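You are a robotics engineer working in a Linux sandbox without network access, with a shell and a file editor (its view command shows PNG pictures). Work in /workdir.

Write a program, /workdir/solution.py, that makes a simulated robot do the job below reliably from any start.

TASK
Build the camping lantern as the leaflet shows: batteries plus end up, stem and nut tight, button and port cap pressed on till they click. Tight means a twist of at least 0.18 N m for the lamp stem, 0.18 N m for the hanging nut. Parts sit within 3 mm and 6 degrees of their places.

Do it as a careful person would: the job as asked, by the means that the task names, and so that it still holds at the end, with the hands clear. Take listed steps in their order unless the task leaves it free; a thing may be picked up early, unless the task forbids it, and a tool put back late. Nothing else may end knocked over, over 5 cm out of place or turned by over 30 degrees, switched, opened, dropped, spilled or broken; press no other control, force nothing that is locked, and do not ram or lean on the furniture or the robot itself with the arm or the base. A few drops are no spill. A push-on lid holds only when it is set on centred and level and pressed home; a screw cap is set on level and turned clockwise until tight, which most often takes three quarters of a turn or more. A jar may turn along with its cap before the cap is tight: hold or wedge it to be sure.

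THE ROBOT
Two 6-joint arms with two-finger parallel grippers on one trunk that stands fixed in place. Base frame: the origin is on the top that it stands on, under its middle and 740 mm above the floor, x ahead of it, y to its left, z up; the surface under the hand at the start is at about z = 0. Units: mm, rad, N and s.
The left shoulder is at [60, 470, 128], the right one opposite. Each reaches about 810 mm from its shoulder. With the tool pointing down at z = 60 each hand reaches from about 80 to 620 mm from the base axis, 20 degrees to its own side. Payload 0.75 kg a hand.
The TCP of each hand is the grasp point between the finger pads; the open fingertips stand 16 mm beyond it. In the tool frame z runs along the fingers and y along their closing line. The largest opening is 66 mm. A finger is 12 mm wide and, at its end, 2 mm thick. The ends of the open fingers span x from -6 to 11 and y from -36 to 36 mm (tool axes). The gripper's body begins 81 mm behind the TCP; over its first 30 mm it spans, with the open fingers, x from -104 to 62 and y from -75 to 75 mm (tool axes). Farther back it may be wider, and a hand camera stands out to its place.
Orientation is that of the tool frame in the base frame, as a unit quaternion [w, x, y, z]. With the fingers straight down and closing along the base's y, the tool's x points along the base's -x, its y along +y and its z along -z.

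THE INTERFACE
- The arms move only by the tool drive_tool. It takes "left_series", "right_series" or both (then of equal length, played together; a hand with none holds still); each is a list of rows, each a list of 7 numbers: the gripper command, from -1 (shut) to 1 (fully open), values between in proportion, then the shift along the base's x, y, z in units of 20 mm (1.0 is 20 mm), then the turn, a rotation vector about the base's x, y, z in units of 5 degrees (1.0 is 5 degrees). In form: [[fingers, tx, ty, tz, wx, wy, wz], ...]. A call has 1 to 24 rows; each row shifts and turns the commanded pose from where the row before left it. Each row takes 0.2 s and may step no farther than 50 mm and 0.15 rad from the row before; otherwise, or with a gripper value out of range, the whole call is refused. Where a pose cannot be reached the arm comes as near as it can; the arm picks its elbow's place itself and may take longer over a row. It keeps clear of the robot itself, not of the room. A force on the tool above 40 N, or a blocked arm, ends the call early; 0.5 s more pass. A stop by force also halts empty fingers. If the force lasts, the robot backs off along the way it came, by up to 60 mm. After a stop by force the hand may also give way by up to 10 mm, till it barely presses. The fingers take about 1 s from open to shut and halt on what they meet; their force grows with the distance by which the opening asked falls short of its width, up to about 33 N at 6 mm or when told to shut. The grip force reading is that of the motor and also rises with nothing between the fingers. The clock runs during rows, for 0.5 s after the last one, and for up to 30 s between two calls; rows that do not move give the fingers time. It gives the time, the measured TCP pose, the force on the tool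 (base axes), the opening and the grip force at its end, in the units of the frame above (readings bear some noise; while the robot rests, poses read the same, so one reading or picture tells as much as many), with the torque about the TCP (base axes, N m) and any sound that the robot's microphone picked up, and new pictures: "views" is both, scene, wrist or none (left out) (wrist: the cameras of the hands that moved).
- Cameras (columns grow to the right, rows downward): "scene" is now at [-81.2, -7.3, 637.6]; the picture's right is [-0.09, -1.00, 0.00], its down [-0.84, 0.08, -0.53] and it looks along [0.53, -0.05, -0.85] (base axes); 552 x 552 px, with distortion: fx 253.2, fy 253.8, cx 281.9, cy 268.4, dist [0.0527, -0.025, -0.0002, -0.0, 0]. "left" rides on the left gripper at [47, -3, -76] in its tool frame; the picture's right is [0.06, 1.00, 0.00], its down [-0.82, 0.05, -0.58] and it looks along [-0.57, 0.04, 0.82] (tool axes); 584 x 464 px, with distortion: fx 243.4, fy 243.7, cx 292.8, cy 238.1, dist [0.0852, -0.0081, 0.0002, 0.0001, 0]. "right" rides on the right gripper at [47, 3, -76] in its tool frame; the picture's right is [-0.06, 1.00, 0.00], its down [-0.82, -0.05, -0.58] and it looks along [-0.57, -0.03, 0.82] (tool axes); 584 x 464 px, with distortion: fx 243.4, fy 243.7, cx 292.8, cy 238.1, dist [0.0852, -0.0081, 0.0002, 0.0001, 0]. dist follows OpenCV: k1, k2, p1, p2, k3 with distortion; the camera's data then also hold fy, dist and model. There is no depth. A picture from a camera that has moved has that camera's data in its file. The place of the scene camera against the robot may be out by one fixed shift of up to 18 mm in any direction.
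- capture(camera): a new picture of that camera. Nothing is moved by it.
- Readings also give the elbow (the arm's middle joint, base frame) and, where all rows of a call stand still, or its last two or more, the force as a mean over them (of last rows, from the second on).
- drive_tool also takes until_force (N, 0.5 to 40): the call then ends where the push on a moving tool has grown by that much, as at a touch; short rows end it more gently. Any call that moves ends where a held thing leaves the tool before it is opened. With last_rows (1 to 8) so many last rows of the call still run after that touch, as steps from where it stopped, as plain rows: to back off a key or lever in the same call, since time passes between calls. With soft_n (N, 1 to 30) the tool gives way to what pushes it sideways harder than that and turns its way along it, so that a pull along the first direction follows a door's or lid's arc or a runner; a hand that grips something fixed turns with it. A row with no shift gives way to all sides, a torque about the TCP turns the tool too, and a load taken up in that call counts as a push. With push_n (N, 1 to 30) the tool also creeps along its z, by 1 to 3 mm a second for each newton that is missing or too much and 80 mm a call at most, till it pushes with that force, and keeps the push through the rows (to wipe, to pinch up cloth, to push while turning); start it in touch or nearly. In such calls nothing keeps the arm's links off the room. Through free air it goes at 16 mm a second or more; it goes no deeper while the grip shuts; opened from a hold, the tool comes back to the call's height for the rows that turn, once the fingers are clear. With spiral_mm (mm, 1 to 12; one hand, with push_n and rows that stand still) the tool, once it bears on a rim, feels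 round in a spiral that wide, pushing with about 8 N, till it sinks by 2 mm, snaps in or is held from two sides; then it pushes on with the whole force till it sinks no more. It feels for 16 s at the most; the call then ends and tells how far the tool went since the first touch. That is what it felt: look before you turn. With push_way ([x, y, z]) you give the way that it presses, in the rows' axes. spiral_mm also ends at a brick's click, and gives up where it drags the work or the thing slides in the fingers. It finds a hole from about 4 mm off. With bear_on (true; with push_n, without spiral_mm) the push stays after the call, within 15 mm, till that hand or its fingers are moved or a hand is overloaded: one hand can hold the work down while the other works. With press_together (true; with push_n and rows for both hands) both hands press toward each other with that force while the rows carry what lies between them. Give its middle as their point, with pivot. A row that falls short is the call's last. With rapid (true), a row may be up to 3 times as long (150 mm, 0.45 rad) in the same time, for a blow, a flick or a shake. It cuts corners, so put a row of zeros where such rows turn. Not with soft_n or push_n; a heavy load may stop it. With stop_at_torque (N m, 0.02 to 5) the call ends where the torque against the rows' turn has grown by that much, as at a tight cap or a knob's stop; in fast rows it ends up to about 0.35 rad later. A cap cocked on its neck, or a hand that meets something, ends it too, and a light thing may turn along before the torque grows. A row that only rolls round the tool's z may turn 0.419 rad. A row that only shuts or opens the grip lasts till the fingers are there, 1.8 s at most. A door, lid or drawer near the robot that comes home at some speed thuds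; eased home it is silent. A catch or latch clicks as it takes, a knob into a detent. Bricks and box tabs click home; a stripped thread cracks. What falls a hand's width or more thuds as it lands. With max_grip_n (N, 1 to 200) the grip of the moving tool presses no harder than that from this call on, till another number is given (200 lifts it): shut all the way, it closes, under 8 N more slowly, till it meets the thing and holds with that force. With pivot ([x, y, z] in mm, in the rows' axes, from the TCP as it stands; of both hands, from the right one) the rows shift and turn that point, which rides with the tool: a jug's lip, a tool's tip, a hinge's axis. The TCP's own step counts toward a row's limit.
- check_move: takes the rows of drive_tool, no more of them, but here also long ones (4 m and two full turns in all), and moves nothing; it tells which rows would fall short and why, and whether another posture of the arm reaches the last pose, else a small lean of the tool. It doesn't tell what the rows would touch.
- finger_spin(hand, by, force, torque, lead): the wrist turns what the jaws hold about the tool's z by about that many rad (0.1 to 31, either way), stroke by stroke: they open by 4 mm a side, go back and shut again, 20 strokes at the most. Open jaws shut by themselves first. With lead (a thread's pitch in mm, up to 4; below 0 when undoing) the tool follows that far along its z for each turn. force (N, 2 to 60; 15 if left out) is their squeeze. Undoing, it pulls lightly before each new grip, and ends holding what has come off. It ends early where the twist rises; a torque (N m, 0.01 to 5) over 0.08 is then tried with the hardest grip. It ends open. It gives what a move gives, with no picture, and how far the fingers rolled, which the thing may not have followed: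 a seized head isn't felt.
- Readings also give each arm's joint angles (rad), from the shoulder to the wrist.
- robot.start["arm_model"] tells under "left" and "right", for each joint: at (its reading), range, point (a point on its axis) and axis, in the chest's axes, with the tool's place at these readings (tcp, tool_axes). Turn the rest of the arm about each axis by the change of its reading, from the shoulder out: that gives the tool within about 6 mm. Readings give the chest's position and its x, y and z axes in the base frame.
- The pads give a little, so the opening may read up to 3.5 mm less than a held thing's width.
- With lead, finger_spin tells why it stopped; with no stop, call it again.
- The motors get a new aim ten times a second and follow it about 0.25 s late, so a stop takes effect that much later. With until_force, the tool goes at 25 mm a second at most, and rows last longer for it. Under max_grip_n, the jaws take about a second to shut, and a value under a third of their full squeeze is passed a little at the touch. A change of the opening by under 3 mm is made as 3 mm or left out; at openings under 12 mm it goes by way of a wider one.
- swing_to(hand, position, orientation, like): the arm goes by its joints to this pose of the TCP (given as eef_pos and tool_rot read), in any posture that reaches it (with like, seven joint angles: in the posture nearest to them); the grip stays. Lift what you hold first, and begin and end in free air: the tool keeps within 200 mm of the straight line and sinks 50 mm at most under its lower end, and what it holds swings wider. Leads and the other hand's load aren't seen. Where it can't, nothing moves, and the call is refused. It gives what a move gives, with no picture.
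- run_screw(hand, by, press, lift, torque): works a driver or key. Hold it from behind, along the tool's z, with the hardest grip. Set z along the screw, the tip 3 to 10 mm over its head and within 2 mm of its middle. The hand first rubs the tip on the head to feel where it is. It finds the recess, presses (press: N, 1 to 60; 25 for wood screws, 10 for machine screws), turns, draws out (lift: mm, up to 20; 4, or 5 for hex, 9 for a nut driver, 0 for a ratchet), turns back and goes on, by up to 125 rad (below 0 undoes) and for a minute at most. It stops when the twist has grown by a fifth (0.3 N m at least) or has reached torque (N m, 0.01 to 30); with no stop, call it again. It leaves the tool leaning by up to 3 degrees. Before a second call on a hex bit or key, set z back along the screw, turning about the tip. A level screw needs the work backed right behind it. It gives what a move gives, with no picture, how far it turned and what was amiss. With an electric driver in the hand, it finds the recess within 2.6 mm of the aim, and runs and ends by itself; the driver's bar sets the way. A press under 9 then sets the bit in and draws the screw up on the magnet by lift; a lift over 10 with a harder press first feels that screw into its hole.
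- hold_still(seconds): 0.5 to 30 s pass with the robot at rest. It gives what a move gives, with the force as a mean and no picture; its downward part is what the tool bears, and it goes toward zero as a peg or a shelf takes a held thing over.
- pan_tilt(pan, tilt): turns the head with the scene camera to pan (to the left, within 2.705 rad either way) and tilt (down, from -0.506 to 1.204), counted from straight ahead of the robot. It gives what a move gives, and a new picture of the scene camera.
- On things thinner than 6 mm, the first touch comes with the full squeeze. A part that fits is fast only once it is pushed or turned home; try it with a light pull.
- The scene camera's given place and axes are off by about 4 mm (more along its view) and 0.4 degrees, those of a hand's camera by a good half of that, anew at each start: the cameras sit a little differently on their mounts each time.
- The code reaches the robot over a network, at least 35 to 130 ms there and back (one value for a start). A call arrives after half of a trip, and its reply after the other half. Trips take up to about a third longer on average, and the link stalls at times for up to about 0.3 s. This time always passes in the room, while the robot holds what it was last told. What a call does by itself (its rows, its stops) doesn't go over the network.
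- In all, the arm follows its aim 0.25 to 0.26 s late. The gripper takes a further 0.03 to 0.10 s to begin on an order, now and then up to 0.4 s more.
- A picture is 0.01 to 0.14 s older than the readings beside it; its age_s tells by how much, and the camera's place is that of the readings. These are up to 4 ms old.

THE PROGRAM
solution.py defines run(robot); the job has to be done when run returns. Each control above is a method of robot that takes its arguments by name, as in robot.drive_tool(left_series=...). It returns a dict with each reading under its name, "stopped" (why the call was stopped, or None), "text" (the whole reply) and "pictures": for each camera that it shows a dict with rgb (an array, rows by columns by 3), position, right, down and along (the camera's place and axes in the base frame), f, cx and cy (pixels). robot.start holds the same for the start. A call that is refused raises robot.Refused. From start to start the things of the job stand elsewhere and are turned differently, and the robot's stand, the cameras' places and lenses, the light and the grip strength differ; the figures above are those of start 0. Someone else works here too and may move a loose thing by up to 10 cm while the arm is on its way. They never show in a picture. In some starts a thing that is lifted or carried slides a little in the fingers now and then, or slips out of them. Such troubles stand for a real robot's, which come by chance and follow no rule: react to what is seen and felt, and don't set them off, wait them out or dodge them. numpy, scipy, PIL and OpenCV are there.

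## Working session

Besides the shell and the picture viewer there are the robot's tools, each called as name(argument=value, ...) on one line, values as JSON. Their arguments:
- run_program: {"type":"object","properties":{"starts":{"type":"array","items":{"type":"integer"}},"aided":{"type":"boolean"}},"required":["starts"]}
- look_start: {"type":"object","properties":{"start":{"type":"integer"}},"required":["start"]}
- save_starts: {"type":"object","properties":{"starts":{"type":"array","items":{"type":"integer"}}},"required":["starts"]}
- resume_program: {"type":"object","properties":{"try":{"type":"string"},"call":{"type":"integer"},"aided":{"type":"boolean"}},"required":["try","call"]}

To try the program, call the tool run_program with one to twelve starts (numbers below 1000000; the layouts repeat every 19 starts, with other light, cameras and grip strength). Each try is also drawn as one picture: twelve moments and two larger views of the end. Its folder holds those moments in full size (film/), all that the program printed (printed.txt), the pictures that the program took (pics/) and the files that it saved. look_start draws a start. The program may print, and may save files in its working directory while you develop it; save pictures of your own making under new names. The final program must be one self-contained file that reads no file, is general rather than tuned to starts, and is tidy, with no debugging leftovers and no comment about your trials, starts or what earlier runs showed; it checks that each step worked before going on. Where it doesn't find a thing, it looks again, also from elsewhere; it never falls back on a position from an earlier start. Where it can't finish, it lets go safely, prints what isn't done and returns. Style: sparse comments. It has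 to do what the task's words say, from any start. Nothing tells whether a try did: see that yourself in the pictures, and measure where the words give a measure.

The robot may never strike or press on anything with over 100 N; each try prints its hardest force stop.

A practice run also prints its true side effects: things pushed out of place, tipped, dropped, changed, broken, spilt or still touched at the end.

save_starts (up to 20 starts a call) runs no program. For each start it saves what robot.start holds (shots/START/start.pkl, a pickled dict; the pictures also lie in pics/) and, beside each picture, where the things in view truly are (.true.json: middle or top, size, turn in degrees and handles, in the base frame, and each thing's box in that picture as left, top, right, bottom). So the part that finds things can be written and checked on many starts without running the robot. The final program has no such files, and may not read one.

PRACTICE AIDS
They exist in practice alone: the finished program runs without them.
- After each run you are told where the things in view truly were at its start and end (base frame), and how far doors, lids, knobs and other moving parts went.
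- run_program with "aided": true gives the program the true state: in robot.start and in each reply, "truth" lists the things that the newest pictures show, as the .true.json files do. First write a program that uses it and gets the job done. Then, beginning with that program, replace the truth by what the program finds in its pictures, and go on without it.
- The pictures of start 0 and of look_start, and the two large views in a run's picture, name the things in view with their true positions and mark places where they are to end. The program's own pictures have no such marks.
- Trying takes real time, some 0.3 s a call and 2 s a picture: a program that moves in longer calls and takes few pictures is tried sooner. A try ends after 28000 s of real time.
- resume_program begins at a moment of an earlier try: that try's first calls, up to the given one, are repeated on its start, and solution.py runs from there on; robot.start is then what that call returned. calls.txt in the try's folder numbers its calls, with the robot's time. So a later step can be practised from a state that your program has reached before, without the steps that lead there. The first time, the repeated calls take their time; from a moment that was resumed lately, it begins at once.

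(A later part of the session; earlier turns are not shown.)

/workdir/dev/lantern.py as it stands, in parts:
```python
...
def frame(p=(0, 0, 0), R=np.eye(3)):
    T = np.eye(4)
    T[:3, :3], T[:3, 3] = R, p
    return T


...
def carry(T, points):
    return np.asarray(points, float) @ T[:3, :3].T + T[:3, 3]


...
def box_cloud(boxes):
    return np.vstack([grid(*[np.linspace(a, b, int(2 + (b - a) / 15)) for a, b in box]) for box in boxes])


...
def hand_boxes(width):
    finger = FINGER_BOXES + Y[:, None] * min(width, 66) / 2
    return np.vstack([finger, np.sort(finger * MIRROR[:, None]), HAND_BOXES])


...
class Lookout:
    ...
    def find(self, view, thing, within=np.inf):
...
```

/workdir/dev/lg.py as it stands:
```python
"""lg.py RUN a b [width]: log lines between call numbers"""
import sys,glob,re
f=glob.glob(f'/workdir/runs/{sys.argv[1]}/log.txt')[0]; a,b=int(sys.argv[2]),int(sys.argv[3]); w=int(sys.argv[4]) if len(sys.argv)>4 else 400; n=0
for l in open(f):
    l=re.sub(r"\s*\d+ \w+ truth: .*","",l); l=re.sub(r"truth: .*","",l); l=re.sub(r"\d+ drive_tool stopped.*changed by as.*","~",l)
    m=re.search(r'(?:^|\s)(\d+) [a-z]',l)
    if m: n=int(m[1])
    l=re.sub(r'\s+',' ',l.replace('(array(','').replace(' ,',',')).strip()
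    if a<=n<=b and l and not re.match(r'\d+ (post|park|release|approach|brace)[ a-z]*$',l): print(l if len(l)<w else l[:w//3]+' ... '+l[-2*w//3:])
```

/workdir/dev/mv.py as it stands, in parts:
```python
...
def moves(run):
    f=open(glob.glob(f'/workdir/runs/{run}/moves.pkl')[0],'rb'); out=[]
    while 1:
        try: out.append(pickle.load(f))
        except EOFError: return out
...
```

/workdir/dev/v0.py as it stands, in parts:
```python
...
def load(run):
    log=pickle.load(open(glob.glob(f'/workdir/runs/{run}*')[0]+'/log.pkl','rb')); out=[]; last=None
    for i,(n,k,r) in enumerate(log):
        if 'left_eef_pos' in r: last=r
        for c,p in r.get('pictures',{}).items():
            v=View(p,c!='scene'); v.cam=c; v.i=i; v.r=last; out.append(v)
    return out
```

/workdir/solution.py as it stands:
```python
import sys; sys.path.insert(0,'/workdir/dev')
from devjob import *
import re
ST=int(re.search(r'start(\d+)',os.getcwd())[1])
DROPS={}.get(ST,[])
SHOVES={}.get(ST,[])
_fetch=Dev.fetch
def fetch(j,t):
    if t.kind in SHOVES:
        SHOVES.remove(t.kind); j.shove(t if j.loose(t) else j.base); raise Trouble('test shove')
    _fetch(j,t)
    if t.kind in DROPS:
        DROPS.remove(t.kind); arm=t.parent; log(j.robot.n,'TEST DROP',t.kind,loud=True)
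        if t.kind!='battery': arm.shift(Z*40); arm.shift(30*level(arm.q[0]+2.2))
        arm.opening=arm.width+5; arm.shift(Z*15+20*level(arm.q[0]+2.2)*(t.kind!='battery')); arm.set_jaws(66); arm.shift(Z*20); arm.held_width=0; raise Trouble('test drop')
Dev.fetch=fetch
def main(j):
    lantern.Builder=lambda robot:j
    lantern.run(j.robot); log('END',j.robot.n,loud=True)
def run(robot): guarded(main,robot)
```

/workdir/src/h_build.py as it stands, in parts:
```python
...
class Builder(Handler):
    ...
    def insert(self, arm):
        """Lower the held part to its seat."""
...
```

```bash
cd /workdir/dev; python lg.py 049_start141 40 175 300; python - <<'E'
import pickle
f=open('/workdir/runs/049_start141/moves.pkl','rb')
while True:
    try: n,name,k,r=pickle.load(f)
    except EOFError: break
    if 'out of reach' in r['text']:
        print(n,name,len(k.get('right_series',[])), r['right_eef_pos'], r['right_joint angles'])
        print([l for l in r['text'].split('\n') if 'reach' in l or 'short' in l])
E
ls ../runs/049_start141; ls ../runs/049_start141/st | tr '\n' ' '
```

```text
49 survey
50 look s leaf:0.90 hood:0.83 cove:0.84
50 survey
50 move base [188. -18. -0.]
50 pick r button 48 0
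53 look r butt:0.96 leaf:0.86
55 look r butt:0.96 leaf:0.96
59 look r butt:0.92 leaf:0.97
67 look r butt:0.93 leaf:0.92 [ 137., -136.6, 58. ]), 0.8, 0.9333204, 22.7)
67 pick r button 48 0 w22.7
71 look r base:0.86 !leaf:0.00 [-13.7, -82.1, 75.7]), 0.6, 0.9847341, 22.7)
72 look l base:0.81 [-13.8, -82.2, 75.9]), 0.8, 0.73242146, 22.7)
(0.1 -0.3 61.7 F4)(-0.2 -0.4 59.7 F5)(-0.4 -0.8 58.5 F5) 76 look r base:0.77 [-18.3, -85.2, 58.6]), 0.2, 0.9843408, 22.7)
77 look l base:0.81 [-18.4, -85.3, 58.7]), 0.4, 0.7590713, 22.7)
(-0.8 -0.4 55.0 F4)(-0.8 -0.5 53.5 F3)(0.3 0.8 50.4 F4)(0.2 0.9 49.4 F6)(0.5 0.3 46.5 F2)(0.4 0.3 46.3 F4)(0.6 0.3 43.7 F6)
88 confirm r button
89 look r base:0.84 leaf:0.76
90 look l base:0.80
91 confirm r button [ 0.6 -0.2 43.3] tilt 0.0
95 look r base:0.80
96 look l base:0.84
101 drive_tool heard: snap
~103 install button [ 0. -0. 41.5] tilt 0.0
103 install cap
103 survey
103 detour l 38
108 look s leaf:0.90 base:0.87 hood:0.84
108 survey
108 move cap
108 pick r cap 78 -40
110 pick r cap 78 -40 TROUBLE the right arm fell short
110 move cap TROUBLE the right arm fell short
110 install cap TROUBLE the right arm fell short
110 install cap
110 survey
110 park r TROUBLE the right arm finds no free way
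110 park r TROUBLE the right arm finds no free way
111 look s leaf:0.92 hood:0.83 cove:0.84
111 survey
111 move cap
111 pick r cap 78 -40
111 pick r cap 78 -40 TROUBLE the right arm finds no free way
111 move cap TROUBLE the right arm finds no free way
111 install cap TROUBLE the right arm finds no free way
111 install cap
111 survey
111 park r TROUBLE the right arm finds no free way
111 park r TROUBLE the right arm finds no free way
112 look s leaf:0.92 hood:0.84 cove:0.84
112 survey
112 move cap
112 pick r cap 78 -40
112 pick r cap 78 -40 TROUBLE the right arm finds no free way
112 move cap TROUBLE the right arm finds no free way
112 install cap TROUBLE the right arm finds no free way
112 install cap
112 survey
112 park r TROUBLE the right arm finds no free way
112 park r TROUBLE the right arm finds no free way
113 look s leaf:0.94 hood:0.84 cove:0.84
113 survey
113 hunt cap
116 look r
120 look r
124 look r
124 hunt cap TROUBLE the ends of the cap cannot be told apart
124 install cap TROUBLE the ends of the cap cannot be told apart
124 install cap
124 survey
127 look s leaf:0.94 hood:0.84 cove:0.84
127 survey
127 hunt cap
130 look r
130 hunt cap [ 81. -349. 8.] lean 0 yaw 0
130 move cap
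130 pick r cap 78 -40
132 pick r cap 78 -40 TROUBLE the right arm fell short
132 move cap TROUBLE the right arm fell short
132 install cap TROUBLE the right arm fell short
132 install cap
132 survey
135 look s leaf:0.94 hood:0.84 cove:0.84
135 survey
135 hunt cap
138 look r
141 hunt cap TROUBLE the right arm fell short
141 install cap TROUBLE the right arm fell short
141 install cap
141 survey
144 look s leaf:0.94 hood:0.83 cove:0.84
144 survey
144 hunt cap
146 hunt cap TROUBLE the right arm fell short
146 install cap TROUBLE the right arm fell short
146 install cap
146 survey
146 detour r 46
149 look s leaf:0.94 hood:0.83 cove:0.83
149 survey
149 hunt cap
152 look r
156 look r
160 look r
160 hunt cap TROUBLE the ends of the cap cannot be told apart
160 install cap TROUBLE the ends of the cap cannot be told apart
160 install cap
160 survey
163 look s leaf:0.94 hood:0.83 cove:0.84
163 survey
163 hunt cap
166 look r
169 hunt cap TROUBLE the right arm fell short
169 install cap TROUBLE the right arm fell short
Stopped because the right arm fell short. Not done: cap, battery, battery, battery, battery, cover, stem, seal, diffuser, globe, rod, rod, rod, rod, reflector, hood, nut, last check of the rods.
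END 171
110 drive_tool 6 [84.7, -348.6, 87.8] [1.344, -0.112, 0.0, 2.386, 0.016, 1.581, -0.009]
["right hand out of reach, approached as far as the arm can: row 4 (row 4: the arm would meet the robot's body; short by 4.0 mm and 0.017 rad)"]
132 drive_tool 16 [77.9, -346.1, 91.0] [1.381, -0.098, 0.0, 2.37, 0.03, 1.606, -0.002]
["right hand out of reach, approached as far as the arm can: row 15 (row 15: the arm would meet the robot's body; short by 6.0 mm and 0.0 rad)"]
141 drive_tool 18 [54.9, -329.3, 73.8] [1.85, -0.038, 0.0, 2.37, -0.171, 1.52, 2.908]
["right hand out of reach, approached as far as the arm can: row 17 (row 17: the arm would meet the robot's body; short by 13.0 mm and 0.0 rad)"]
146 drive_tool 14 [61.0, -328.2, 67.6] [1.819, -0.019, 0.0, 2.379, -0.18, 1.494, 2.875]
["right hand out of reach, approached as far as the arm can: row 12 (row 12: the arm would meet the robot's body; short by 4.0 mm and 0.017 rad)"]
169 drive_tool 18 [56.4, -329.1, 65.6] [1.841, -0.023, 0.0, 2.384, -0.173, 1.482, 2.901]
["right hand out of reach, approached as far as the arm can: row 17 (row 17: the arm would meet the robot's body; short by 4.0 mm and 0.0 rad)"]
calls.txt
film
film.png
log.txt
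mark171.pkl
moves.pkl
pics
printed.txt
solution.py
st
0007.pkl 0010.pkl 0012.pkl 0015.pkl 0018.pkl 0021.pkl 0023.pkl 0026.pkl 0029.pkl 0032.pkl 0034.pkl 0037.pkl 0050.pkl 0053.pkl 0055.pkl 0059.pkl 0067.pkl 0071.pkl 0072.pkl 0076.pkl 0077.pkl 0089.pkl 0090.pkl 0095.pkl 0096.pkl 0108.pkl 0111.pkl 0112.pkl 0113.pkl 0116.pkl 0120.pkl 0124.pkl 0127.pkl 0130.pkl 0135.pkl 0138.pkl 0144.pkl 0149.pkl 0152.pkl 0156.pkl 0160.pkl 0163.pkl 0166.pkl 
```

```bash
cd /workdir/dev; cat see.py; python see.py 049_start141 raw 7 108 116 130
```

```text
"""see.py RUN [kind] n n n : overlays after the look"""
from devjob import *
cv2.imwrite('/workdir/v/z.png',np.zeros((8,8,3),np.uint8)); run=sys.argv[1]; a=sys.argv[2:]; kind=None; dots=True; ims=[]
for n in a:
    if n=='raw': dots=False; continue
    if n=='dots': dots=True; continue
    if n=='all': kind=None; continue
    if not n.isdigit(): kind=n; continue
    j,arm=moment(run,int(n)); v,seen=j.look(arm)
    if kind:
        k,*pad=kind.split(':'); t=min(j.every(k),key=lambda t:min(norm(t.middle-x.at) for x in j.arms) if t.known else 1e9)
        im=zoom(j.world,v,t,size=340,pad=float(pad[0]) if pad else 1.5,dots=dots)
    else: im=overlay(j.world,v,1 if len(a)>2 else 2,flip=bool(arm),mask=False,things=None if dots else [Thing(Filter(),'cap')])
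    cv2.putText(im,n,(4,16),0,.55,(0,255,255),2); ims.append(im)
tile(ims,min(len(ims),4 if kind else 2))
```

View /workdir/v/z.png

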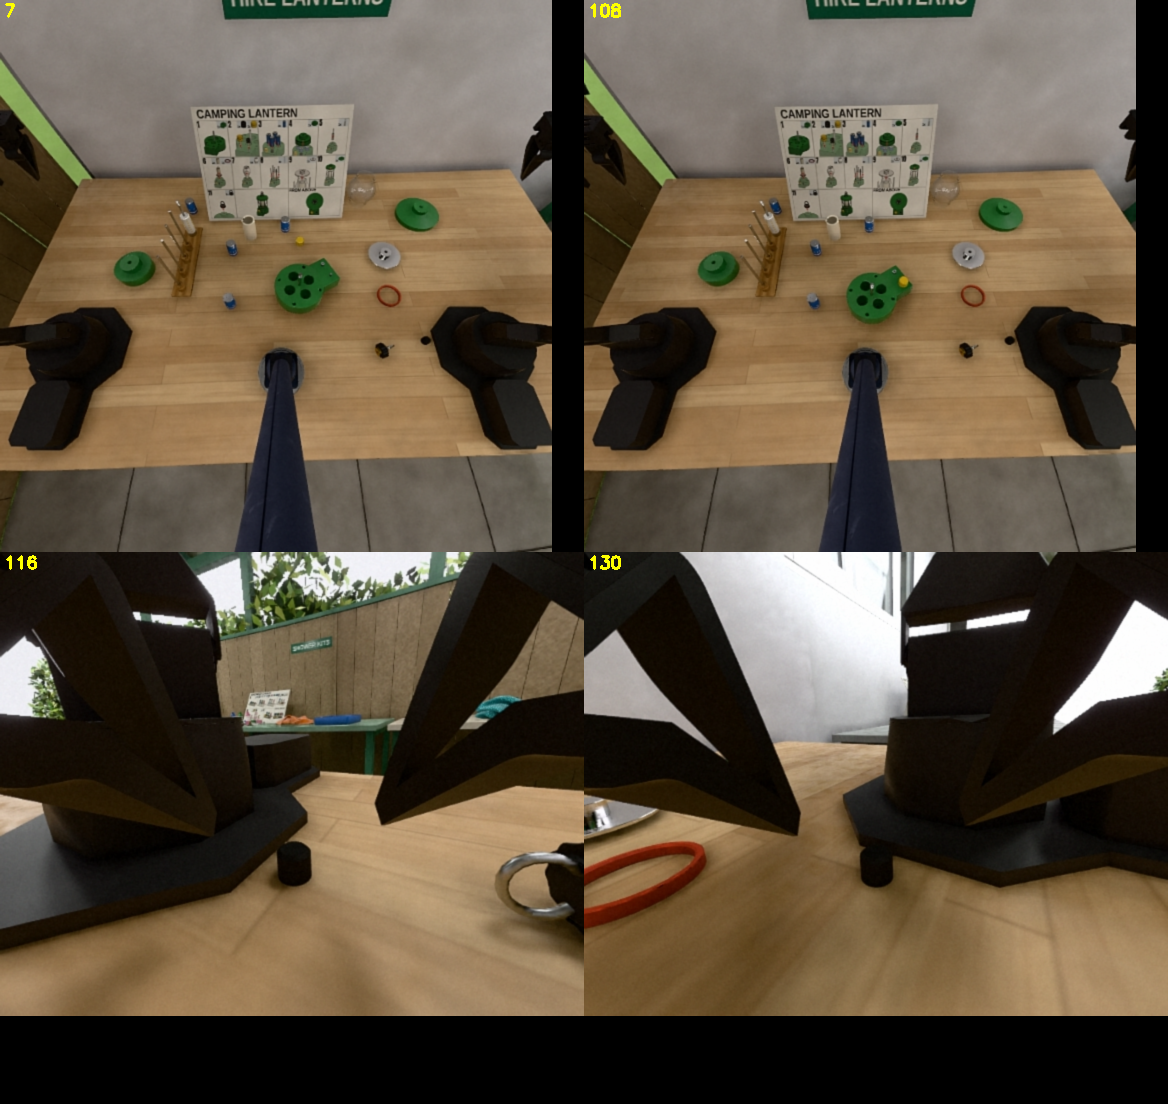

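```bash
cd /workdir/dev; for s in 8 27 46 65 103 122 141; do for d in ../runs/*_start$s; do [ -f $d/log.txt ] && { echo $d; grep -E "pick . cap|move cap|shove" $d/log.txt | head -5; }; done; done 2>/dev/null | tail -40
python - <<'E'
import pickle,glob,re
for fn in sorted(glob.glob('/workdir/runs/*/moves.pkl')):
    f=open(fn,'rb')
    while True:
        try: n,name,k,r=pickle.load(f)
        except Exception: break
        if 'out of reach' in r.get('text',''):
            l=[l for l in r['text'].split('\n') if 'out of reach' in l][0]; a=l.split()[0]
            print(fn.split('/')[-2],n,a, r[a+'_eef_pos'], r[a+'_joint angles'],l[l.find('(row'):][:90])
E
cat ../src/a_geom.py | sed -n 1,123p
```

```text
../runs/036_start8
82 pick r cap 74 -20
86 pick r cap 74 -20 TROUBLE the right arm fell short
89 pick r cap 74 -20
91 pick r cap 74 -20 TROUBLE the right arm fell short
94 pick r cap 74 -20
../runs/038_start27
85 pick r cap 149 -20
87 pick r cap 149 -20 TROUBLE the right arm fell short
90 pick r cap 149 -20
92 pick r cap 149 -20 TROUBLE the right arm fell short
95 pick r cap 104 -10
../runs/039_start46
83 move cap 
83 move cap  TROUBLE no way to move the cap
84 move cap 
84 pick l cap -0 50
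86 pick l cap -0 50 TROUBLE the cap is not where it was
../runs/040_start65
105 move cap 
105 move cap [  77. -355.    0.]
105 move cap 
105 move cap [  77. -355.    0.]
106 move cap 
../runs/038_start103
56 pick r cap 75 -20
60 pick r cap 75 -20 TROUBLE the right arm fell short
../runs/045_start122
101 move cap 
101 move cap [  79. -352.   -0.]
101 move cap 
101 pick r cap 62 -30
116 pick r cap 62 -30 w16.5
../runs/049_start141
108 move cap 
108 pick r cap 78 -40
110 pick r cap 78 -40 TROUBLE the right arm fell short
110 move cap  TROUBLE the right arm fell short
111 move cap 
013_start1 106 left [180.4, -17.0, 325.0] [1.307, 0.637, 0.0, 0.264, 0.058, 2.039, -0.014] (row 1: the arm is stretched; short by 11.0 mm and 0.017 rad)
013_start1 183 left [72.8, 28.4, 32.0] [1.47, 0.497, 0.0, 1.543, 0.171, 1.222, -0.106] (row 5: the arm would meet the robot's body; short by 3.0 mm and 0.0 rad)
013_start1 252 left [231.8, -241.8, 28.9] [1.471, 1.237, 0.0, 0.4, -0.724, 0.859, 0.642] (row 5: joint 2 at its end (1 is at the shoulder); short by 6.0 mm and 0.0 rad)
013_start1 256 left [229.9, -247.4, 21.9] [1.48, 1.232, 0.0, 0.468, -0.841, 0.773, 0.777] (row 2: joint 2 at its end (1 is at the shoulder); short by 4.0 mm and 0.0 rad)
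022_start20 235 left [200.8, 1.6, 157.6] [1.281, 0.342, 0.0, 1.349, -0.005, 1.278, -0.009] (row 1: the arm can't take that pose from this posture; short by 0.0 mm and 0.07 rad)
031_start20 130 left [439.9, -108.2, 244.3] [0.885, 0.932, 0.0, 0.248, 0.403, 1.187, -0.483] (row 3: the arm is stretched; short by 5.0 mm and 0.0 rad)
031_start20 144 left [454.1, -124.2, 193.2] [0.887, 1.033, 0.0, 0.229, 0.403, 1.103, -0.513] (row 1: the arm is stretched; short by 3.0 mm and 0.0 rad)
031_start20 147 left [438.0, -105.8, 250.1] [0.885, 0.925, 0.0, 0.239, 0.394, 1.204, -0.478] (row 1: the arm is stretched; short by 20.0 mm and 0.017 rad)
031_start20 156 left [449.5, -118.1, 193.8] [0.885, 0.972, 0.0, 0.332, 0.408, 1.098, -0.518] (row 2: the arm is stretched; short by 5.0 mm and 0.017 rad)
031_start20 164 left [437.1, -102.6, 266.3] [0.887, 0.888, 0.0, 0.264, 0.386, 1.19, -0.475] (row 1: the arm is stretched; short by 20.0 mm and 0.035 rad)
031_start20 166 left [436.6, -103.1, 267.5] [0.885, 0.895, 0.0, 0.25, 0.398, 1.196, -0.483] (row 2: the arm is stretched; short by 10.0 mm and 0.017 rad)
031_start20 176 left [439.2, -107.3, 251.9] [0.885, 0.915, 0.0, 0.262, 0.401, 1.178, -0.487] (row 2: the arm is stretched; short by 10.0 mm and 0.017 rad)
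031_start20 178 left [438.3, -104.1, 248.3] [0.885, 0.93, 0.0, 0.229, 0.391, 1.218, -0.475] (row 2: the arm is stretched; short by 10.0 mm and 0.017 rad)
031_start20 182 left [441.5, -106.9, 249.6] [0.885, 0.923, 0.0, 0.25, 0.391, 1.182, -0.485] (row 4: the arm is stretched; short by 5.0 mm and 0.017 rad)
031_start20 188 left [440.5, -110.8, 231.5] [0.89, 0.916, 0.0, 0.316, 0.396, 1.145, -0.49] (row 1: the arm is stretched; short by 5.0 mm and 0.0 rad)
031_start20 189 left [438.8, -109.0, 243.8] [0.89, 0.948, 0.0, 0.216, 0.386, 1.201, -0.468] (row 2: the arm is stretched; short by 11.0 mm and 0.017 rad)
031_start20 225 left [445.3, -116.3, 222.9] [0.888, 0.981, 0.0, 0.227, 0.396, 1.155, -0.489] (row 4: the arm is stretched; short by 13.0 mm and 0.0 rad)
031_start20 240 left [434.1, -105.2, 261.7] [0.89, 0.894, 0.0, 0.267, 0.393, 1.192, -0.475] (row 1: the arm is stretched; short by 8.0 mm and 0.017 rad)
031_start20 246 left [451.5, -122.9, 254.5] [0.908, 0.946, 0.0, 0.232, 0.326, 1.063, -0.403] (row 1: the arm is stretched; short by 5.0 mm and 0.035 rad)
031_start20 253 left [267.3, -8.1, 297.9] [1.203, 0.702, 0.0, 0.248, -0.115, 2.0, 0.745] (row 17: the arm is stretched; short by 13.0 mm and 0.07 rad)
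031_start20 416 left [398.6, 6.6, 259.5] [0.874, 0.806, 0.0, 0.223, 0.195, 1.81, -0.508] (row 3: the arm is stretched; short by 4.0 mm and 0.0 rad)
031_start20 425 left [397.2, 6.7, 266.0] [0.876, 0.796, 0.0, 0.223, 0.195, 1.806, -0.504] (row 1: the arm is stretched; short by 12.0 mm and 0.035 rad)
031_start20 431 left [398.6, 6.4, 257.5] [0.873, 0.782, 0.0, 0.279, 0.197, 1.78, -0.52] (row 1: the arm is stretched; short by 5.0 mm and 0.0 rad)
031_start20 433 left [396.8, 10.1, 258.7] [0.873, 0.792, 0.0, 0.251, 0.194, 1.815, -0.508] (row 2: the arm is stretched; short by 8.0 mm and 0.017 rad)
031_start20 439 left [395.7, 8.9, 266.5] [0.876, 0.759, 0.0, 0.291, 0.192, 1.782, -0.518] (row 4: the arm is stretched; short by 4.0 mm and 0.0 rad)
031_start20 456 left [414.5, -14.4, 206.8] [0.874, 0.873, 0.0, 0.29, 0.197, 1.689, -0.529] (row 2: the arm is stretched; short by 13.0 mm and 0.0 rad)
031_start20 482 left [397.7, 8.9, 262.3] [0.873, 0.799, 0.0, 0.227, 0.197, 1.815, -0.511] (row 1: the arm is stretched; short by 9.0 mm and 0.035 rad)
031_start20 494 left [407.4, -5.7, 263.0] [0.878, 0.789, 0.0, 0.264, 0.187, 1.71, -0.482] (row 2: the arm is stretched; short by 8.0 mm and 0.017 rad)
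034_start20 610 left [337.6, 40.0, 252.7] [1.004, 0.791, 0.0, 0.236, -0.017, 2.114, -0.021] (row 6: the arm is stretched; short by 30.0 mm and 0.0 rad)
034_start20 616 left [251.9, 31.6, 281.1] [1.162, 0.698, 0.0, 0.307, -0.01, 2.203, -0.028] (row 1: joint 5 at its end (1 is at the shoulder); short by 8.0 mm and 0.0 rad)
035_start12 2 right [349.6, -48.8, 249.6] [0.969, 0.78, 0.0, 0.269, 0.002, 2.103, 0.963] (row 3: the arm is stretched; short by 5.0 mm and 0.0 rad)
036_start8 86 right [77.5, -350.1, 85.6] [1.368, -0.401, 0.0, 2.519, 0.035, 1.398, 0.051] (row 1: the arm would meet the robot's body; short by 4.0 mm and 0.0 rad)
036_start8 91 right [82.2, -349.7, 87.8] [1.342, -0.407, 0.0, 2.513, 0.028, 1.405, 0.042] (row 5: the arm would meet the robot's body; short by 3.0 mm and 0.017 rad)
038_start102 193 right [48.6, 96.0, 153.2] [1.733, 0.653, 0.0, 0.908, -0.417, 1.426, 1.04] (row 13: the arm would meet the robot's body; short by 6.0 mm and 0.0 rad)
038_start102 311 left [374.6, 334.6, 240.4] [0.257, 0.326, 0.0, 1.234, 0.319, 2.187, -2.361] (row 3: joint 5 at its end (1 is at the shoulder); short by 10.0 mm and 0.0 rad)
038_start103 60 right [76.1, -349.9, 63.7] [1.382, -0.34, 0.0, 2.56, 0.035, 1.3, 0.047] (row 3: the arm would meet the robot's body; short by 3.0 mm and 0.0 rad)
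038_start19 51 right [193.2, -406.3, 77.7] [0.456, -0.634, 0.0, 2.644, -0.009, 1.101, -0.565] (row 2: the arm would meet the robot's body; short by 6.0 mm and 0.0 rad)
038_start22 224 right [216.3, -406.4, 67.8] [0.974, -0.229, 0.0, 2.546, -0.511, 1.272, -0.197] (row 19: the arm would meet the robot's body; short by 7.0 mm and 0.035 rad)
038_start27 87 right [81.1, -338.9, 105.3] [1.705, -0.501, 0.0, 2.505, -0.195, 1.417, -0.625] (row 11: the arm would meet the robot's body; short by 8.0 mm and 0.07 rad)
038_start27 92 right [84.6, -337.7, 105.3] [1.682, -0.496, 0.0, 2.501, -0.199, 1.414, -0.625] (row 11: the arm would meet the robot's body; short by 8.0 mm and 0.07 rad)
038_start27 97 right [82.2, -343.1, 102.5] [1.445, -0.574, 0.0, 2.532, -0.031, 1.367, -0.29] (row 7: the arm would meet the robot's body; short by 4.0 mm and 0.017 rad)
038_start27 102 right [77.0, -345.2, 92.7] [1.456, -0.408, 0.0, 2.492, -0.012, 1.419, -0.079] (row 7: the arm would meet the robot's body; short by 6.0 mm and 0.035 rad)
038_start27 107 right [84.0, -341.9, 104.0] [1.48, -0.586, 0.0, 2.532, -0.065, 1.361, -0.469] (row 8: the arm would meet the robot's body; short by 9.0 mm and 0.052 rad)
038_start27 112 right [83.3, -340.3, 104.6] [1.63, -0.473, 0.0, 2.491, -0.159, 1.431, -0.48] (row 9: the arm would meet the robot's body; short by 4.0 mm and 0.035 rad)
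038_start36 603 right [173.4, -319.8, 49.0] [1.787, -0.098, 0.0, 2.702, -0.885, 1.176, 2.519] (row 5: the arm would meet the robot's body; short by 8.0 mm and 0.0 rad)
038_start36 610 right [173.5, -319.0, 49.2] [1.789, -0.098, 0.0, 2.704, -0.892, 1.175, 2.531] (row 5: the arm would meet the robot's body; short by 7.0 mm and 0.0 rad)
039_start105 217 left [185.5, 420.1, 96.7] [0.504, -0.274, 0.0, 2.414, -0.086, 1.501, -0.089] (row 11: the arm would meet the robot's body; short by 6.0 mm and 0.0 rad)
039_start105 222 left [189.6, 421.0, 92.0] [0.49, -0.262, 0.0, 2.416, -0.089, 1.473, -0.086] (row 1: the arm would meet the robot's body; short by 6.0 mm and 0.0 rad)
039_start105 229 left [185.0, 417.8, 96.4] [0.51, -0.267, 0.0, 2.41, -0.079, 1.503, -0.077] (row 11: the arm would meet the robot's body; short by 8.0 mm and 0.0 rad)
039_start105 236 left [187.5, 420.0, 96.6] [0.494, -0.26, 0.0, 2.403, -0.082, 1.504, -0.091] (row 12: the arm would meet the robot's body; short by 5.0 mm and 0.0 rad)
039_start105 243 left [184.3, 417.4, 96.9] [0.508, -0.276, 0.0, 2.412, -0.073, 1.501, -0.077] (row 11: the arm would meet the robot's body; short by 9.0 mm and 0.0 rad)
039_start105 250 left [185.0, 418.3, 96.5] [0.497, -0.269, 0.0, 2.41, -0.072, 1.503, -0.075] (row 12: the arm would meet the robot's body; short by 5.0 mm and 0.0 rad)
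039_start105 257 left [184.4, 419.6, 97.9] [0.503, -0.276, 0.0, 2.412, -0.08, 1.508, -0.094] (row 11: the arm would meet the robot's body; short by 6.0 mm and 0.0 rad)
039_start105 264 left [184.6, 418.4, 96.1] [0.504, -0.269, 0.0, 2.412, -0.075, 1.501, -0.077] (row 12: the arm would meet the robot's body; short by 5.0 mm and 0.0 rad)
039_start106 703 left [93.8, 270.8, 680.1] [0.934, -0.246, 0.0, 0.333, 0.483, 1.761, -0.639] (row 22: the arm is stretched; short by 18.0 mm and 0.035 rad)
039_start106 758 right [260.9, -453.1, 552.5] [1.382, -0.956, 0.0, 1.772, -1.396, 1.41, 1.178] (row 1: the arm can't take that pose from this posture; short by 6.0 mm and 0.0 rad)
039_start46 90 right [76.8, -343.1, 92.1] [1.468, -0.244, 0.0, 2.421, -0.019, 1.511, -0.072] (row 7: the arm would meet the robot's body; short by 6.0 mm and 0.035 rad)
049_start141 110 right [84.7, -348.6, 87.8] [1.344, -0.112, 0.0, 2.386, 0.016, 1.581, -0.009] (row 4: the arm would meet the robot's body; short by 4.0 mm and 0.017 rad)
049_start141 132 right [77.9, -346.1, 91.0] [1.381, -0.098, 0.0, 2.37, 0.03, 1.606, -0.002] (row 15: the arm would meet the robot's body; short by 6.0 mm and 0.0 rad)
049_start141 141 right [54.9, -329.3, 73.8] [1.85, -0.038, 0.0, 2.37, -0.171, 1.52, 2.908] (row 17: the arm would meet the robot's body; short by 13.0 mm and 0.0 rad)
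049_start141 146 right [61.0, -328.2, 67.6] [1.819, -0.019, 0.0, 2.379, -0.18, 1.494, 2.875] (row 12: the arm would meet the robot's body; short by 4.0 mm and 0.017 rad)
049_start141 169 right [56.4, -329.1, 65.6] [1.841, -0.023, 0.0, 2.384, -0.173, 1.482, 2.901] (row 17: the arm would meet the robot's body; short by 4.0 mm and 0.0 rad)
"""Builds the camping lantern with two arms, guided by the scene and hand cameras.

One Kalman filter holds the errors of the arms and cameras and the pose of every part; each picture
refines it by fitting the parts' outlines. Lengths are in mm, angles in rad.
"""
import contextlib
import copy
import itertools

import cv2
import numpy as np
from numpy.linalg import inv, norm
from scipy.spatial import ConvexHull, cKDTree
from scipy.spatial.transform import Rotation

X, Y, Z = np.eye(3)
PI = np.pi
DEG = PI / 180


class Trouble(Exception):
    """A step cannot be done as things stand."""


class NoWay(Trouble):
    """An arm finds no free way to a pose."""


# ---------------------------------------------------------------- geometry

def rot(w):
    return cv2.Rodrigues(np.asarray(w, float))[0]


def rotvec(R):
    return Rotation.from_matrix(R).as_rotvec()


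def frame(p=(0, 0, 0), R=np.eye(3)):
    T = np.eye(4)
    T[:3, :3], T[:3, 3] = R, p
    return T


def upright(x, y, z=0, yaw=0):
    return frame((x, y, z), rot(Z * yaw))


def shifted(T, d):
    return frame(T[:3, 3] + d, T[:3, :3])


def nudge(d):
    return frame(d[:3], rot(d[3:]))


def carry(T, points):
    return np.asarray(points, float) @ T[:3, :3].T + T[:3, 3]


def adjoint(T):
    R = T[:3, :3]
    return np.block([[R, np.cross(T[:3, 3], R.T).T], [np.zeros((3, 3)), R]])


def unit(v):
    return v / (norm(v, axis=-1, keepdims=True) + 1e-9)


def bearing(v):
    return np.arctan2(v[1], v[0])


def level(angle):
    return np.stack([np.cos(angle), np.sin(angle), 0 * angle], -1)


def wrap(angle):
    return (angle + PI) % (2 * PI) - PI


def lean(T):
    return np.arccos(np.clip(T[2, 2], -1, 1))


def heading(azimuth, pitch=0):
    """Tool axes: fingers down, camera looking towards azimuth, fingers swung that way by pitch."""
    return rot(Z * azimuth) @ rot(-Y * pitch) @ np.diag([-1.0, 1, -1])


# ---------------------------------------------------------------- kinematics

FLANGE = np.array([[0, 0, 1.0], [0, 1, 0], [-1, 0, 0]])
UPPER_ARM, CRANK, FOREARM, HAND = 305.94, 0.1974, 300, 200
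JOINT_MIN = np.array([-3.0, -1.75, 0.46, -2.6, 0.2, -2.95])
JOINT_MAX = np.array([3.0, 1.18, 2.8, 2.6, 2.1, 2.95])


def forward(shoulder, q):
    """The tool frame, and the axis and a point of each joint."""
    waist = rot(Z * q[0])
    elbow = shoulder + waist @ rot(Y * (q[1] + CRANK)) @ Z * UPPER_ARM
    fore = waist @ rot(Y * (q[1] + q[2] - PI / 2))
    wrist = elbow + fore[:, 0] * FOREARM
    bent = fore @ rot(X * q[3]) @ rot(Y * q[4])
    tool = frame(wrist + HAND * bent[:, 0], bent @ rot(X * q[5]) @ FLANGE)
    axes = np.array([Z, waist[:, 1], waist[:, 1], fore[:, 0], bent[:, 1], bent[:, 0]])
    return tool, axes, np.array([shoulder, shoulder, elbow, wrist, wrist, wrist])


def inverse(shoulder, T, strict=True):
    """Joint angles for a tool frame; if strict, None outside the comfortable range."""
    w = T[:3, 3] - HAND * T[:3, 2] - shoulder
    d = norm(w)
    rise = np.arccos(np.clip((UPPER_ARM ** 2 + d * d - FOREARM ** 2) / (2 * UPPER_ARM * d), -1, 1))
    bend = np.arccos(np.clip((UPPER_ARM ** 2 + FOREARM ** 2 - d * d) / (2 * UPPER_ARM * FOREARM), -1, 1))
    q = [bearing(w), np.arccos(w[2] / d) - rise - CRANK, PI - bend + CRANK]
    L = (rot(Z * q[0]) @ rot(Y * (q[1] + q[2] - PI / 2))).T @ T[:3, :3] @ FLANGE.T
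    q = np.array(q + [np.arctan2(L[1, 0], -L[2, 0]), np.arccos(np.clip(L[0, 0], -1, 1)),
                      np.arctan2(L[0, 1], L[0, 2])])
    return None if strict and ((q < JOINT_MIN) | (q > JOINT_MAX)).any() else q
```

```bash
cd /workdir/dev; cat > /tmp/k1.py <<'E'
import sys; sys.path.insert(0,'/workdir/dev')
from devjob import *
rows=[];ok=[]
for fn in sorted(glob.glob('/workdir/runs/*/moves.pkl')):
    f=open(fn,'rb')
    while True:
        try: n,name,k,r=pickle.load(f)
        except Exception: break
        for a in('left','right'):
            if a+'_series' not in k or a+'_eef_pos' not in r: continue
            w,x,y,z=r[a+'_tool_rot']; T=frame(r[a+'_eef_pos'],Rotation.from_quat([x,y,z,w]).as_matrix())
            sh=np.array([60,470 if a=='left' else -470,0])
            if norm((T[:3,3]-sh)[:2])>230: continue
            bad="robot's body" in r['text']
            P=carry(T,box_cloud(hand_boxes(r[a+'_width'])))-sh
            R=np.hypot(P[:,0],P[:,1]); m=(P[:,2]>90)&(P[:,2]<190)
            rows.append((fn.split('/')[-2],n,bad,R[m].min() if m.any() else 999,P[m][R[m].argmin()][2] if m.any() else 0,carry(inv(T),P[m][R[m].argmin()]+sh).round() if m.any() else 0,r[a+'_width'],T,sh))
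pickle.dump(rows,open('/tmp/k1.pkl','wb'))
for r in rows:
    if r[2] or r[3]<112: print(r[0],r[1],'BAD' if r[2] else '',round(r[3]),round(r[4]),r[5],r[6],(r[7][:3,3]-r[8]).round())
E
python /tmp/k1.py; grep -n "check_move" -r /workdir/dev/*.py /workdir/runs/*/solution.py | head
```

```text
036_start12 162  108 148 [ 62.   0. -72.] 66.1 [150.  78.  76.]
036_start12 171  111 181 [ 62.   0. -72.] 24.4 [152.  82. 108.]
036_start8 84  88 180 [ 62. -12. -72.] 65.6 [ 17. 120.  91.]
036_start8 86 BAD 89 175 [ 62. -12. -72.] 65.6 [ 18. 120.  86.]
036_start8 91 BAD 90 177 [ 62. -12. -72.] 65.6 [ 22. 120.  88.]
036_start8 96  90 177 [ 62. -12. -72.] 65.6 [ 21. 120.  87.]
036_start8 98  92 137 [ 62. -12. -72.] 65.6 [ 18. 122.  47.]
036_start8 100  91 129 [ 62. -12. -72.] 33.7 [ 20. 121.  39.]
036_start8 101  91 116 [ 62. -12. -72.] 33.7 [ 22. 121.  26.]
036_start8 103  92 113 [ 62. -12. -72.] 33.7 [ 21. 122.  24.]
036_start8 104  92 111 [ 62. -12. -72.] 33.7 [ 20. 122.  22.]
036_start8 105  92 111 [ 62. -12. -72.] 16.2 [ 20. 122.  21.]
036_start8 106  92 172 [ 62. -12. -72.] 16.2 [ 20. 122.  82.]
038_start101 401  97 181 [  62.    0. -102.] 65.7 [164.  63.  91.]
038_start101 403  100 146 [  62.    0. -102.] 65.7 [166.  63.  56.]
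038_start101 405  99 138 [  62.   -0. -102.] 44.8 [166.  63.  48.]
038_start101 406  101 123 [  62.  -12. -102.] 44.8 [167.  63.  33.]
038_start101 408  101 120 [  62.    0. -102.] 44.8 [168.  62.  30.]
038_start101 409  101 119 [  62.    0. -102.] 44.8 [168.  62.  29.]
038_start101 410  101 119 [  62.   -0. -102.] 27.0 [168.  62.  28.]
038_start101 411  99 177 [  62.    0. -102.] 27.0 [166.  62.  87.]
038_start101 413  102 183 [ 62.   0. -92.] 31.9 [166.  63. 102.]
038_start101 414  101 183 [ 62.   0. -92.] 66.1 [166.  63. 104.]
038_start102 374  91 183 [  62.   24. -102.] 66.0 [164. -40.  90.]
038_start102 376  90 147 [  62.   24. -102.] 66.0 [166. -31.  54.]
038_start102 378  90 139 [  62.   24. -102.] 45.1 [166. -30.  46.]
038_start102 379  90 124 [  62.   24. -102.] 45.1 [165. -30.  30.]
038_start102 381  90 119 [  62.   24. -102.] 45.1 [166. -30.  26.]
038_start102 382  90 119 [  62.   24. -102.] 26.9 [165. -29.  26.]
038_start102 383  89 179 [  62.   24. -102.] 26.9 [163. -32.  85.]
038_start102 385  92 187 [ 62.  24. -72.] 26.9 [163. -34. 123.]
038_start102 386  109 188 [ 23.  48. -54.] 31.9 [142. -54. 138.]
038_start102 387  106 187 [ 23.  65. -54.] 66.0 [142. -54. 138.]
038_start103 58  93 176 [ 62. -12. -72.] 65.8 [ 16. 124.  86.]
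038_start103 60 BAD 90 153 [ 62. -12. -72.] 65.8 [ 16. 120.  64.]
038_start103 405  97 164 [-130.  -25.  -96.] 66.0 [ -6. 220.  62.]
038_start103 407  98 156 [-130.  -25.  -96.] 49.1 [ -5. 222.  55.]
038_start103 408  99 128 [-130.  -25.  -96.] 49.1 [ -4. 224.  28.]
038_start103 410  99 123 [-130.  -25.  -96.] 49.1 [ -4. 224.  24.]
038_start103 411  98 123 [-130.  -25.  -96.] 31.9 [ -4. 223.  23.]
038_start103 412  99 184 [-130.  -25.  -96.] 31.9 [ -4. 223.  83.]
038_start19 49  83 189 [  62.   24. -102.] 65.7 [136.  63.  89.]
038_start19 51 BAD 81 178 [  62.   24. -102.] 65.7 [133.  64.  78.]
038_start19 54  103 165 [ 62.  12. -72.] 65.7 [139.  67.  85.]
038_start19 56  97 125 [ 62.   0. -72.] 65.7 [131.  65.  44.]
038_start19 58  100 118 [ 62.  12. -72.] 40.7 [135.  66.  37.]
038_start19 59  100 104 [ 62.   0. -72.] 40.7 [136.  67.  24.]
038_start19 61  100 100 [ 62.  12. -72.] 40.7 [136.  67.  20.]
038_start19 62  100 100 [ 62.  12. -72.] 22.4 [136.  66.  20.]
038_start19 63  99 157 [ 62.  12. -72.] 22.4 [135.  65.  77.]
038_start22 224 BAD 108 96 [ 23.  65. -40.] 65.5 [156.  64.  68.]
038_start27 87 BAD 77 140 [ 23.  65. -27.] 66.0 [ 21. 131. 105.]
038_start27 92 BAD 78 139 [ 23.  65. -27.] 66.0 [ 25. 132. 105.]
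038_start27 97 BAD 76 185 [ 62.  24. -72.] 66.0 [ 22. 127. 102.]
038_start27 102 BAD 93 182 [ 62.  12. -72.] 66.0 [ 17. 125.  93.]
038_start27 107 BAD 78 186 [ 62.  24. -72.] 66.0 [ 24. 128. 104.]
038_start27 112 BAD 87 139 [ 23.  65. -27.] 66.0 [ 23. 130. 105.]
038_start28 555  107 136 [  18.  -76. -108.] 65.6 [160. 130.  78.]
038_start28 557  111 94 [  18.  -76. -108.] 65.6 [165. 132.  36.]
038_start28 559  110 91 [  18.  -76. -108.] 20.2 [164. 131.  32.]
038_start28 560  112 97 [   5.  -76. -108.] 20.2 [164. 132.  28.]
038_start28 563  112 91 [   5.  -76. -108.] 20.2 [164. 132.  23.]
038_start28 567  108 136 [  18.  -76. -108.] 2.4 [162. 130.  77.]
038_start31 148  107 189 [ 62.  24. -72.] 66.1 [151.  84. 117.]
038_start31 150  105 179 [  62.   24. -102.] 66.1 [152.  78.  77.]
038_start31 152  108 172 [  62.   24. -102.] 42.2 [154.  82.  71.]
038_start31 153  109 156 [  62.   24. -102.] 42.2 [154.  82.  54.]
038_start31 155  109 154 [  62.   24. -102.] 42.2 [155.  82.  52.]
038_start31 156  109 152 [  62.   24. -102.] 42.2 [155.  82.  50.]
038_start31 157  110 152 [  62.   24. -102.] 24.7 [155.  82.  50.]
038_start31 158  108 179 [ 62.  24. -72.] 24.7 [153.  81. 107.]
038_start36 166  110 116 [ 62. -12. -72.] 65.9 [161. -55.  42.]
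038_start36 175  112 152 [ 62. -12. -72.] 16.2 [164. -55.  79.]
038_start36 267  106 189 [ 62. -24. -72.] 65.6 [  91. -149.  120.]
038_start36 268  106 188 [ 62. -24. -72.] 65.6 [  91. -149.  120.]
038_start36 270  106 179 [  62.  -24. -102.] 65.6 [  92. -150.   80.]
038_start36 272  108 173 [  62.  -24. -102.] 41.6 [  93. -151.   74.]
038_start36 273  108 169 [  62.  -24. -102.] 41.6 [  92. -152.   71.]
038_start36 274  109 155 [  62.  -24. -102.] 41.6 [  92. -152.   56.]
038_start36 276  108 151 [  62.  -24. -102.] 41.6 [  92. -151.   52.]
038_start36 277  107 149 [  62.  -24. -102.] 41.6 [  91. -151.   50.]
038_start36 278  107 149 [  62.  -24. -102.] 41.6 [  91. -151.   50.]
038_start36 279  107 149 [  62.  -24. -102.] 41.6 [  92. -151.   50.]
038_start36 280  107 149 [  62.  -24. -102.] 24.6 [  92. -151.   50.]
038_start36 281  108 188 [ 62. -24. -82.] 24.6 [  93. -150.  109.]
038_start36 601  92 129 [ 18. -76. -94.] 65.6 [110. 150.  80.]
038_start36 603 BAD 92 100 [ 18. -76. -95.] 65.6 [113. 150.  49.]
038_start36 608  93 131 [ 18. -76. -94.] 65.6 [112. 151.  82.]
038_start36 610 BAD 92 99 [ 18. -76. -94.] 65.6 [114. 151.  49.]
039_start105 217 BAD 111 189 [ 62. -24. -72.] 65.6 [126. -50.  97.]
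039_start105 222 BAD 114 184 [ 62. -24. -72.] 65.6 [130. -49.  92.]
039_start105 229 BAD 113 189 [ 62. -24. -72.] 65.6 [125. -52.  96.]
039_start105 236 BAD 114 189 [ 62. -24. -72.] 65.6 [128. -50.  97.]
039_start105 243 BAD 112 189 [ 62. -24. -72.] 65.6 [124. -53.  97.]
039_start105 250 BAD 113 189 [ 62. -24. -72.] 65.6 [125. -52.  96.]
039_start105 257 BAD 115 99 [ 14. -34.   6.] 65.6 [124. -50.  98.]
039_start105 264 BAD 112 188 [ 62. -24. -72.] 65.6 [125. -52.  96.]
039_start29 157  111 152 [ 23.  65. -27.] 65.8 [147. -94. 118.]
039_start29 159  110 109 [ 23.  65. -27.] 65.8 [145. -96.  76.]
039_start46 90 BAD 112 186 [ 62.  12. -72.] 65.5 [ 17. 127.  92.]
039_start46 99  111 180 [ 62. -12. -72.] 65.5 [ 17. 125.  86.]
039_start46 101  111 140 [ 62. -12. -72.] 65.5 [ 20. 124.  46.]
039_start46 103  111 133 [ 62. -12. -72.] 34.5 [ 20. 124.  39.]
039_start46 104  110 121 [ 62. -12. -72.] 34.5 [ 20. 123.  27.]
039_start46 106  110 118 [ 62. -12. -72.] 34.5 [ 20. 123.  25.]
039_start46 107  110 117 [ 62. -12. -72.] 34.5 [ 21. 124.  24.]
039_start46 108  111 117 [ 62. -12. -72.] 16.4 [ 21. 124.  23.]
039_start46 109  111 177 [ 62. -12. -72.] 16.4 [ 21. 124.  83.]
040_start110 1255  108 176 [10. -8. 16.] 4.6 [112. -55. 186.]
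040_start110 1256  109 172 [10. -8. 16.] 4.6 [113. -55. 182.]
040_start110 1257  109 171 [10. -8. 16.] 4.6 [113. -54. 181.]
040_start110 1258  109 169 [10. -8. 16.] 4.6 [113. -55. 179.]
040_start110 1259  110 166 [10. -8. 16.] 4.6 [114. -55. 175.]
040_start110 1260  110 164 [10. -8. 16.] 4.6 [115. -55. 173.]
040_start110 1261  111 160 [10. -8. 16.] 4.6 [116. -55. 170.]
040_start110 1262  110 157 [10. -8. 16.] 4.6 [114. -55. 167.]
040_start110 1263  110 154 [10. -8. 16.] 4.6 [115. -55. 164.]
040_start110 1264  110 151 [10. -8. 16.] 4.6 [115. -55. 160.]
040_start110 1266  111 140 [10. -8. 16.] 4.6 [115. -56. 150.]
040_start110 1267  111 137 [10. -8. 16.] 4.6 [115. -56. 147.]
040_start110 1268  111 135 [10. -8. 16.] 4.6 [115. -56. 145.]
040_start110 1269  110 131 [10. -8. 16.] 4.6 [114. -55. 141.]
040_start110 1270  110 128 [10. -8. 16.] 4.6 [115. -55. 138.]
040_start110 1271  110 127 [10. -8. 16.] 4.6 [114. -55. 137.]
040_start110 1272  110 126 [10. -8. 16.] 4.6 [114. -55. 135.]
040_start110 1273  110 125 [10. -9. 16.] 5.4 [115. -55. 134.]
040_start110 1274  110 125 [ 10. -17.  16.] 21.4 [115. -55. 134.]
040_start110 1275  110 125 [ 10. -17.  16.] 21.4 [115. -55. 134.]
040_start110 1276  109 177 [ 10. -17.  16.] 21.4 [114. -54. 187.]
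040_start111 253  108 181 [ 62.  24. -72.] 66.0 [151.  12.  94.]
040_start111 257  110 181 [ 62.  24. -72.] 66.0 [153.  11.  93.]
040_start65 118  109 156 [ 62.   0. -72.] 66.0 [ 28. 138.  66.]
040_start65 120  106 176 [ 62. -24. -72.] 34.0 [ 22. 125.  83.]
040_start65 122  107 142 [ 62. -24. -72.] 34.0 [ 20. 123.  49.]
040_start65 124  106 133 [ 62. -24. -72.] 34.0 [ 21. 124.  40.]
040_start65 125  106 119 [ 62. -24. -72.] 34.0 [ 21. 123.  26.]
040_start65 127  106 116 [ 62. -24. -72.] 34.0 [ 21. 123.  22.]
040_start65 128  106 115 [ 62. -24. -72.] 34.0 [ 21. 124.  22.]
040_start65 129  105 114 [ 62. -24. -72.] 16.1 [ 21. 123.  20.]
040_start65 130  105 175 [ 62. -24. -72.] 16.1 [ 21. 123.  81.]
045_start122 103  101 90 [ 14. -30.   6.] 34.0 [ 20. 121.  88.]
045_start122 105  104 141 [ 62. -24. -72.] 34.0 [ 20. 123.  48.]
045_start122 107  106 134 [ 62. -24. -72.] 34.0 [ 20. 124.  40.]
045_start122 108  105 120 [ 62. -24. -72.] 34.0 [ 21. 123.  26.]
045_start122 110  106 117 [ 62. -24. -72.] 34.0 [ 21. 124.  24.]
045_start122 111  105 116 [ 62. -24. -72.] 34.0 [ 22. 123.  23.]
045_start122 112  105 116 [ 62. -24. -72.] 34.0 [ 22. 122.  22.]
045_start122 113  105 115 [ 62. -24. -72.] 34.0 [ 21. 123.  22.]
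045_start122 114  105 115 [ 62. -24. -72.] 16.5 [ 20. 124.  22.]
045_start122 115  105 176 [ 62. -24. -72.] 16.5 [ 21. 124.  82.]
049_start141 110 BAD 110 92 [ 14. -18.   6.] 34.0 [ 25. 121.  88.]
049_start141 132 BAD 111 95 [ 14. -18.   6.] 34.0 [ 18. 124.  91.]
049_start141 141 BAD 115 93 [-17. -54.  -8.] 66.0 [ -5. 141.  74.]
049_start141 146 BAD 117 109 [-27. -65. -27.] 66.0 [  1. 142.  68.]
049_start141 169 BAD 118 106 [-27. -65. -27.] 66.0 [ -4. 141.  66.]
/workdir/runs/003_start0/solution.py:34:    print(robot.check_move(left_series=[[1,20,0,0,0,0,0]]))
```

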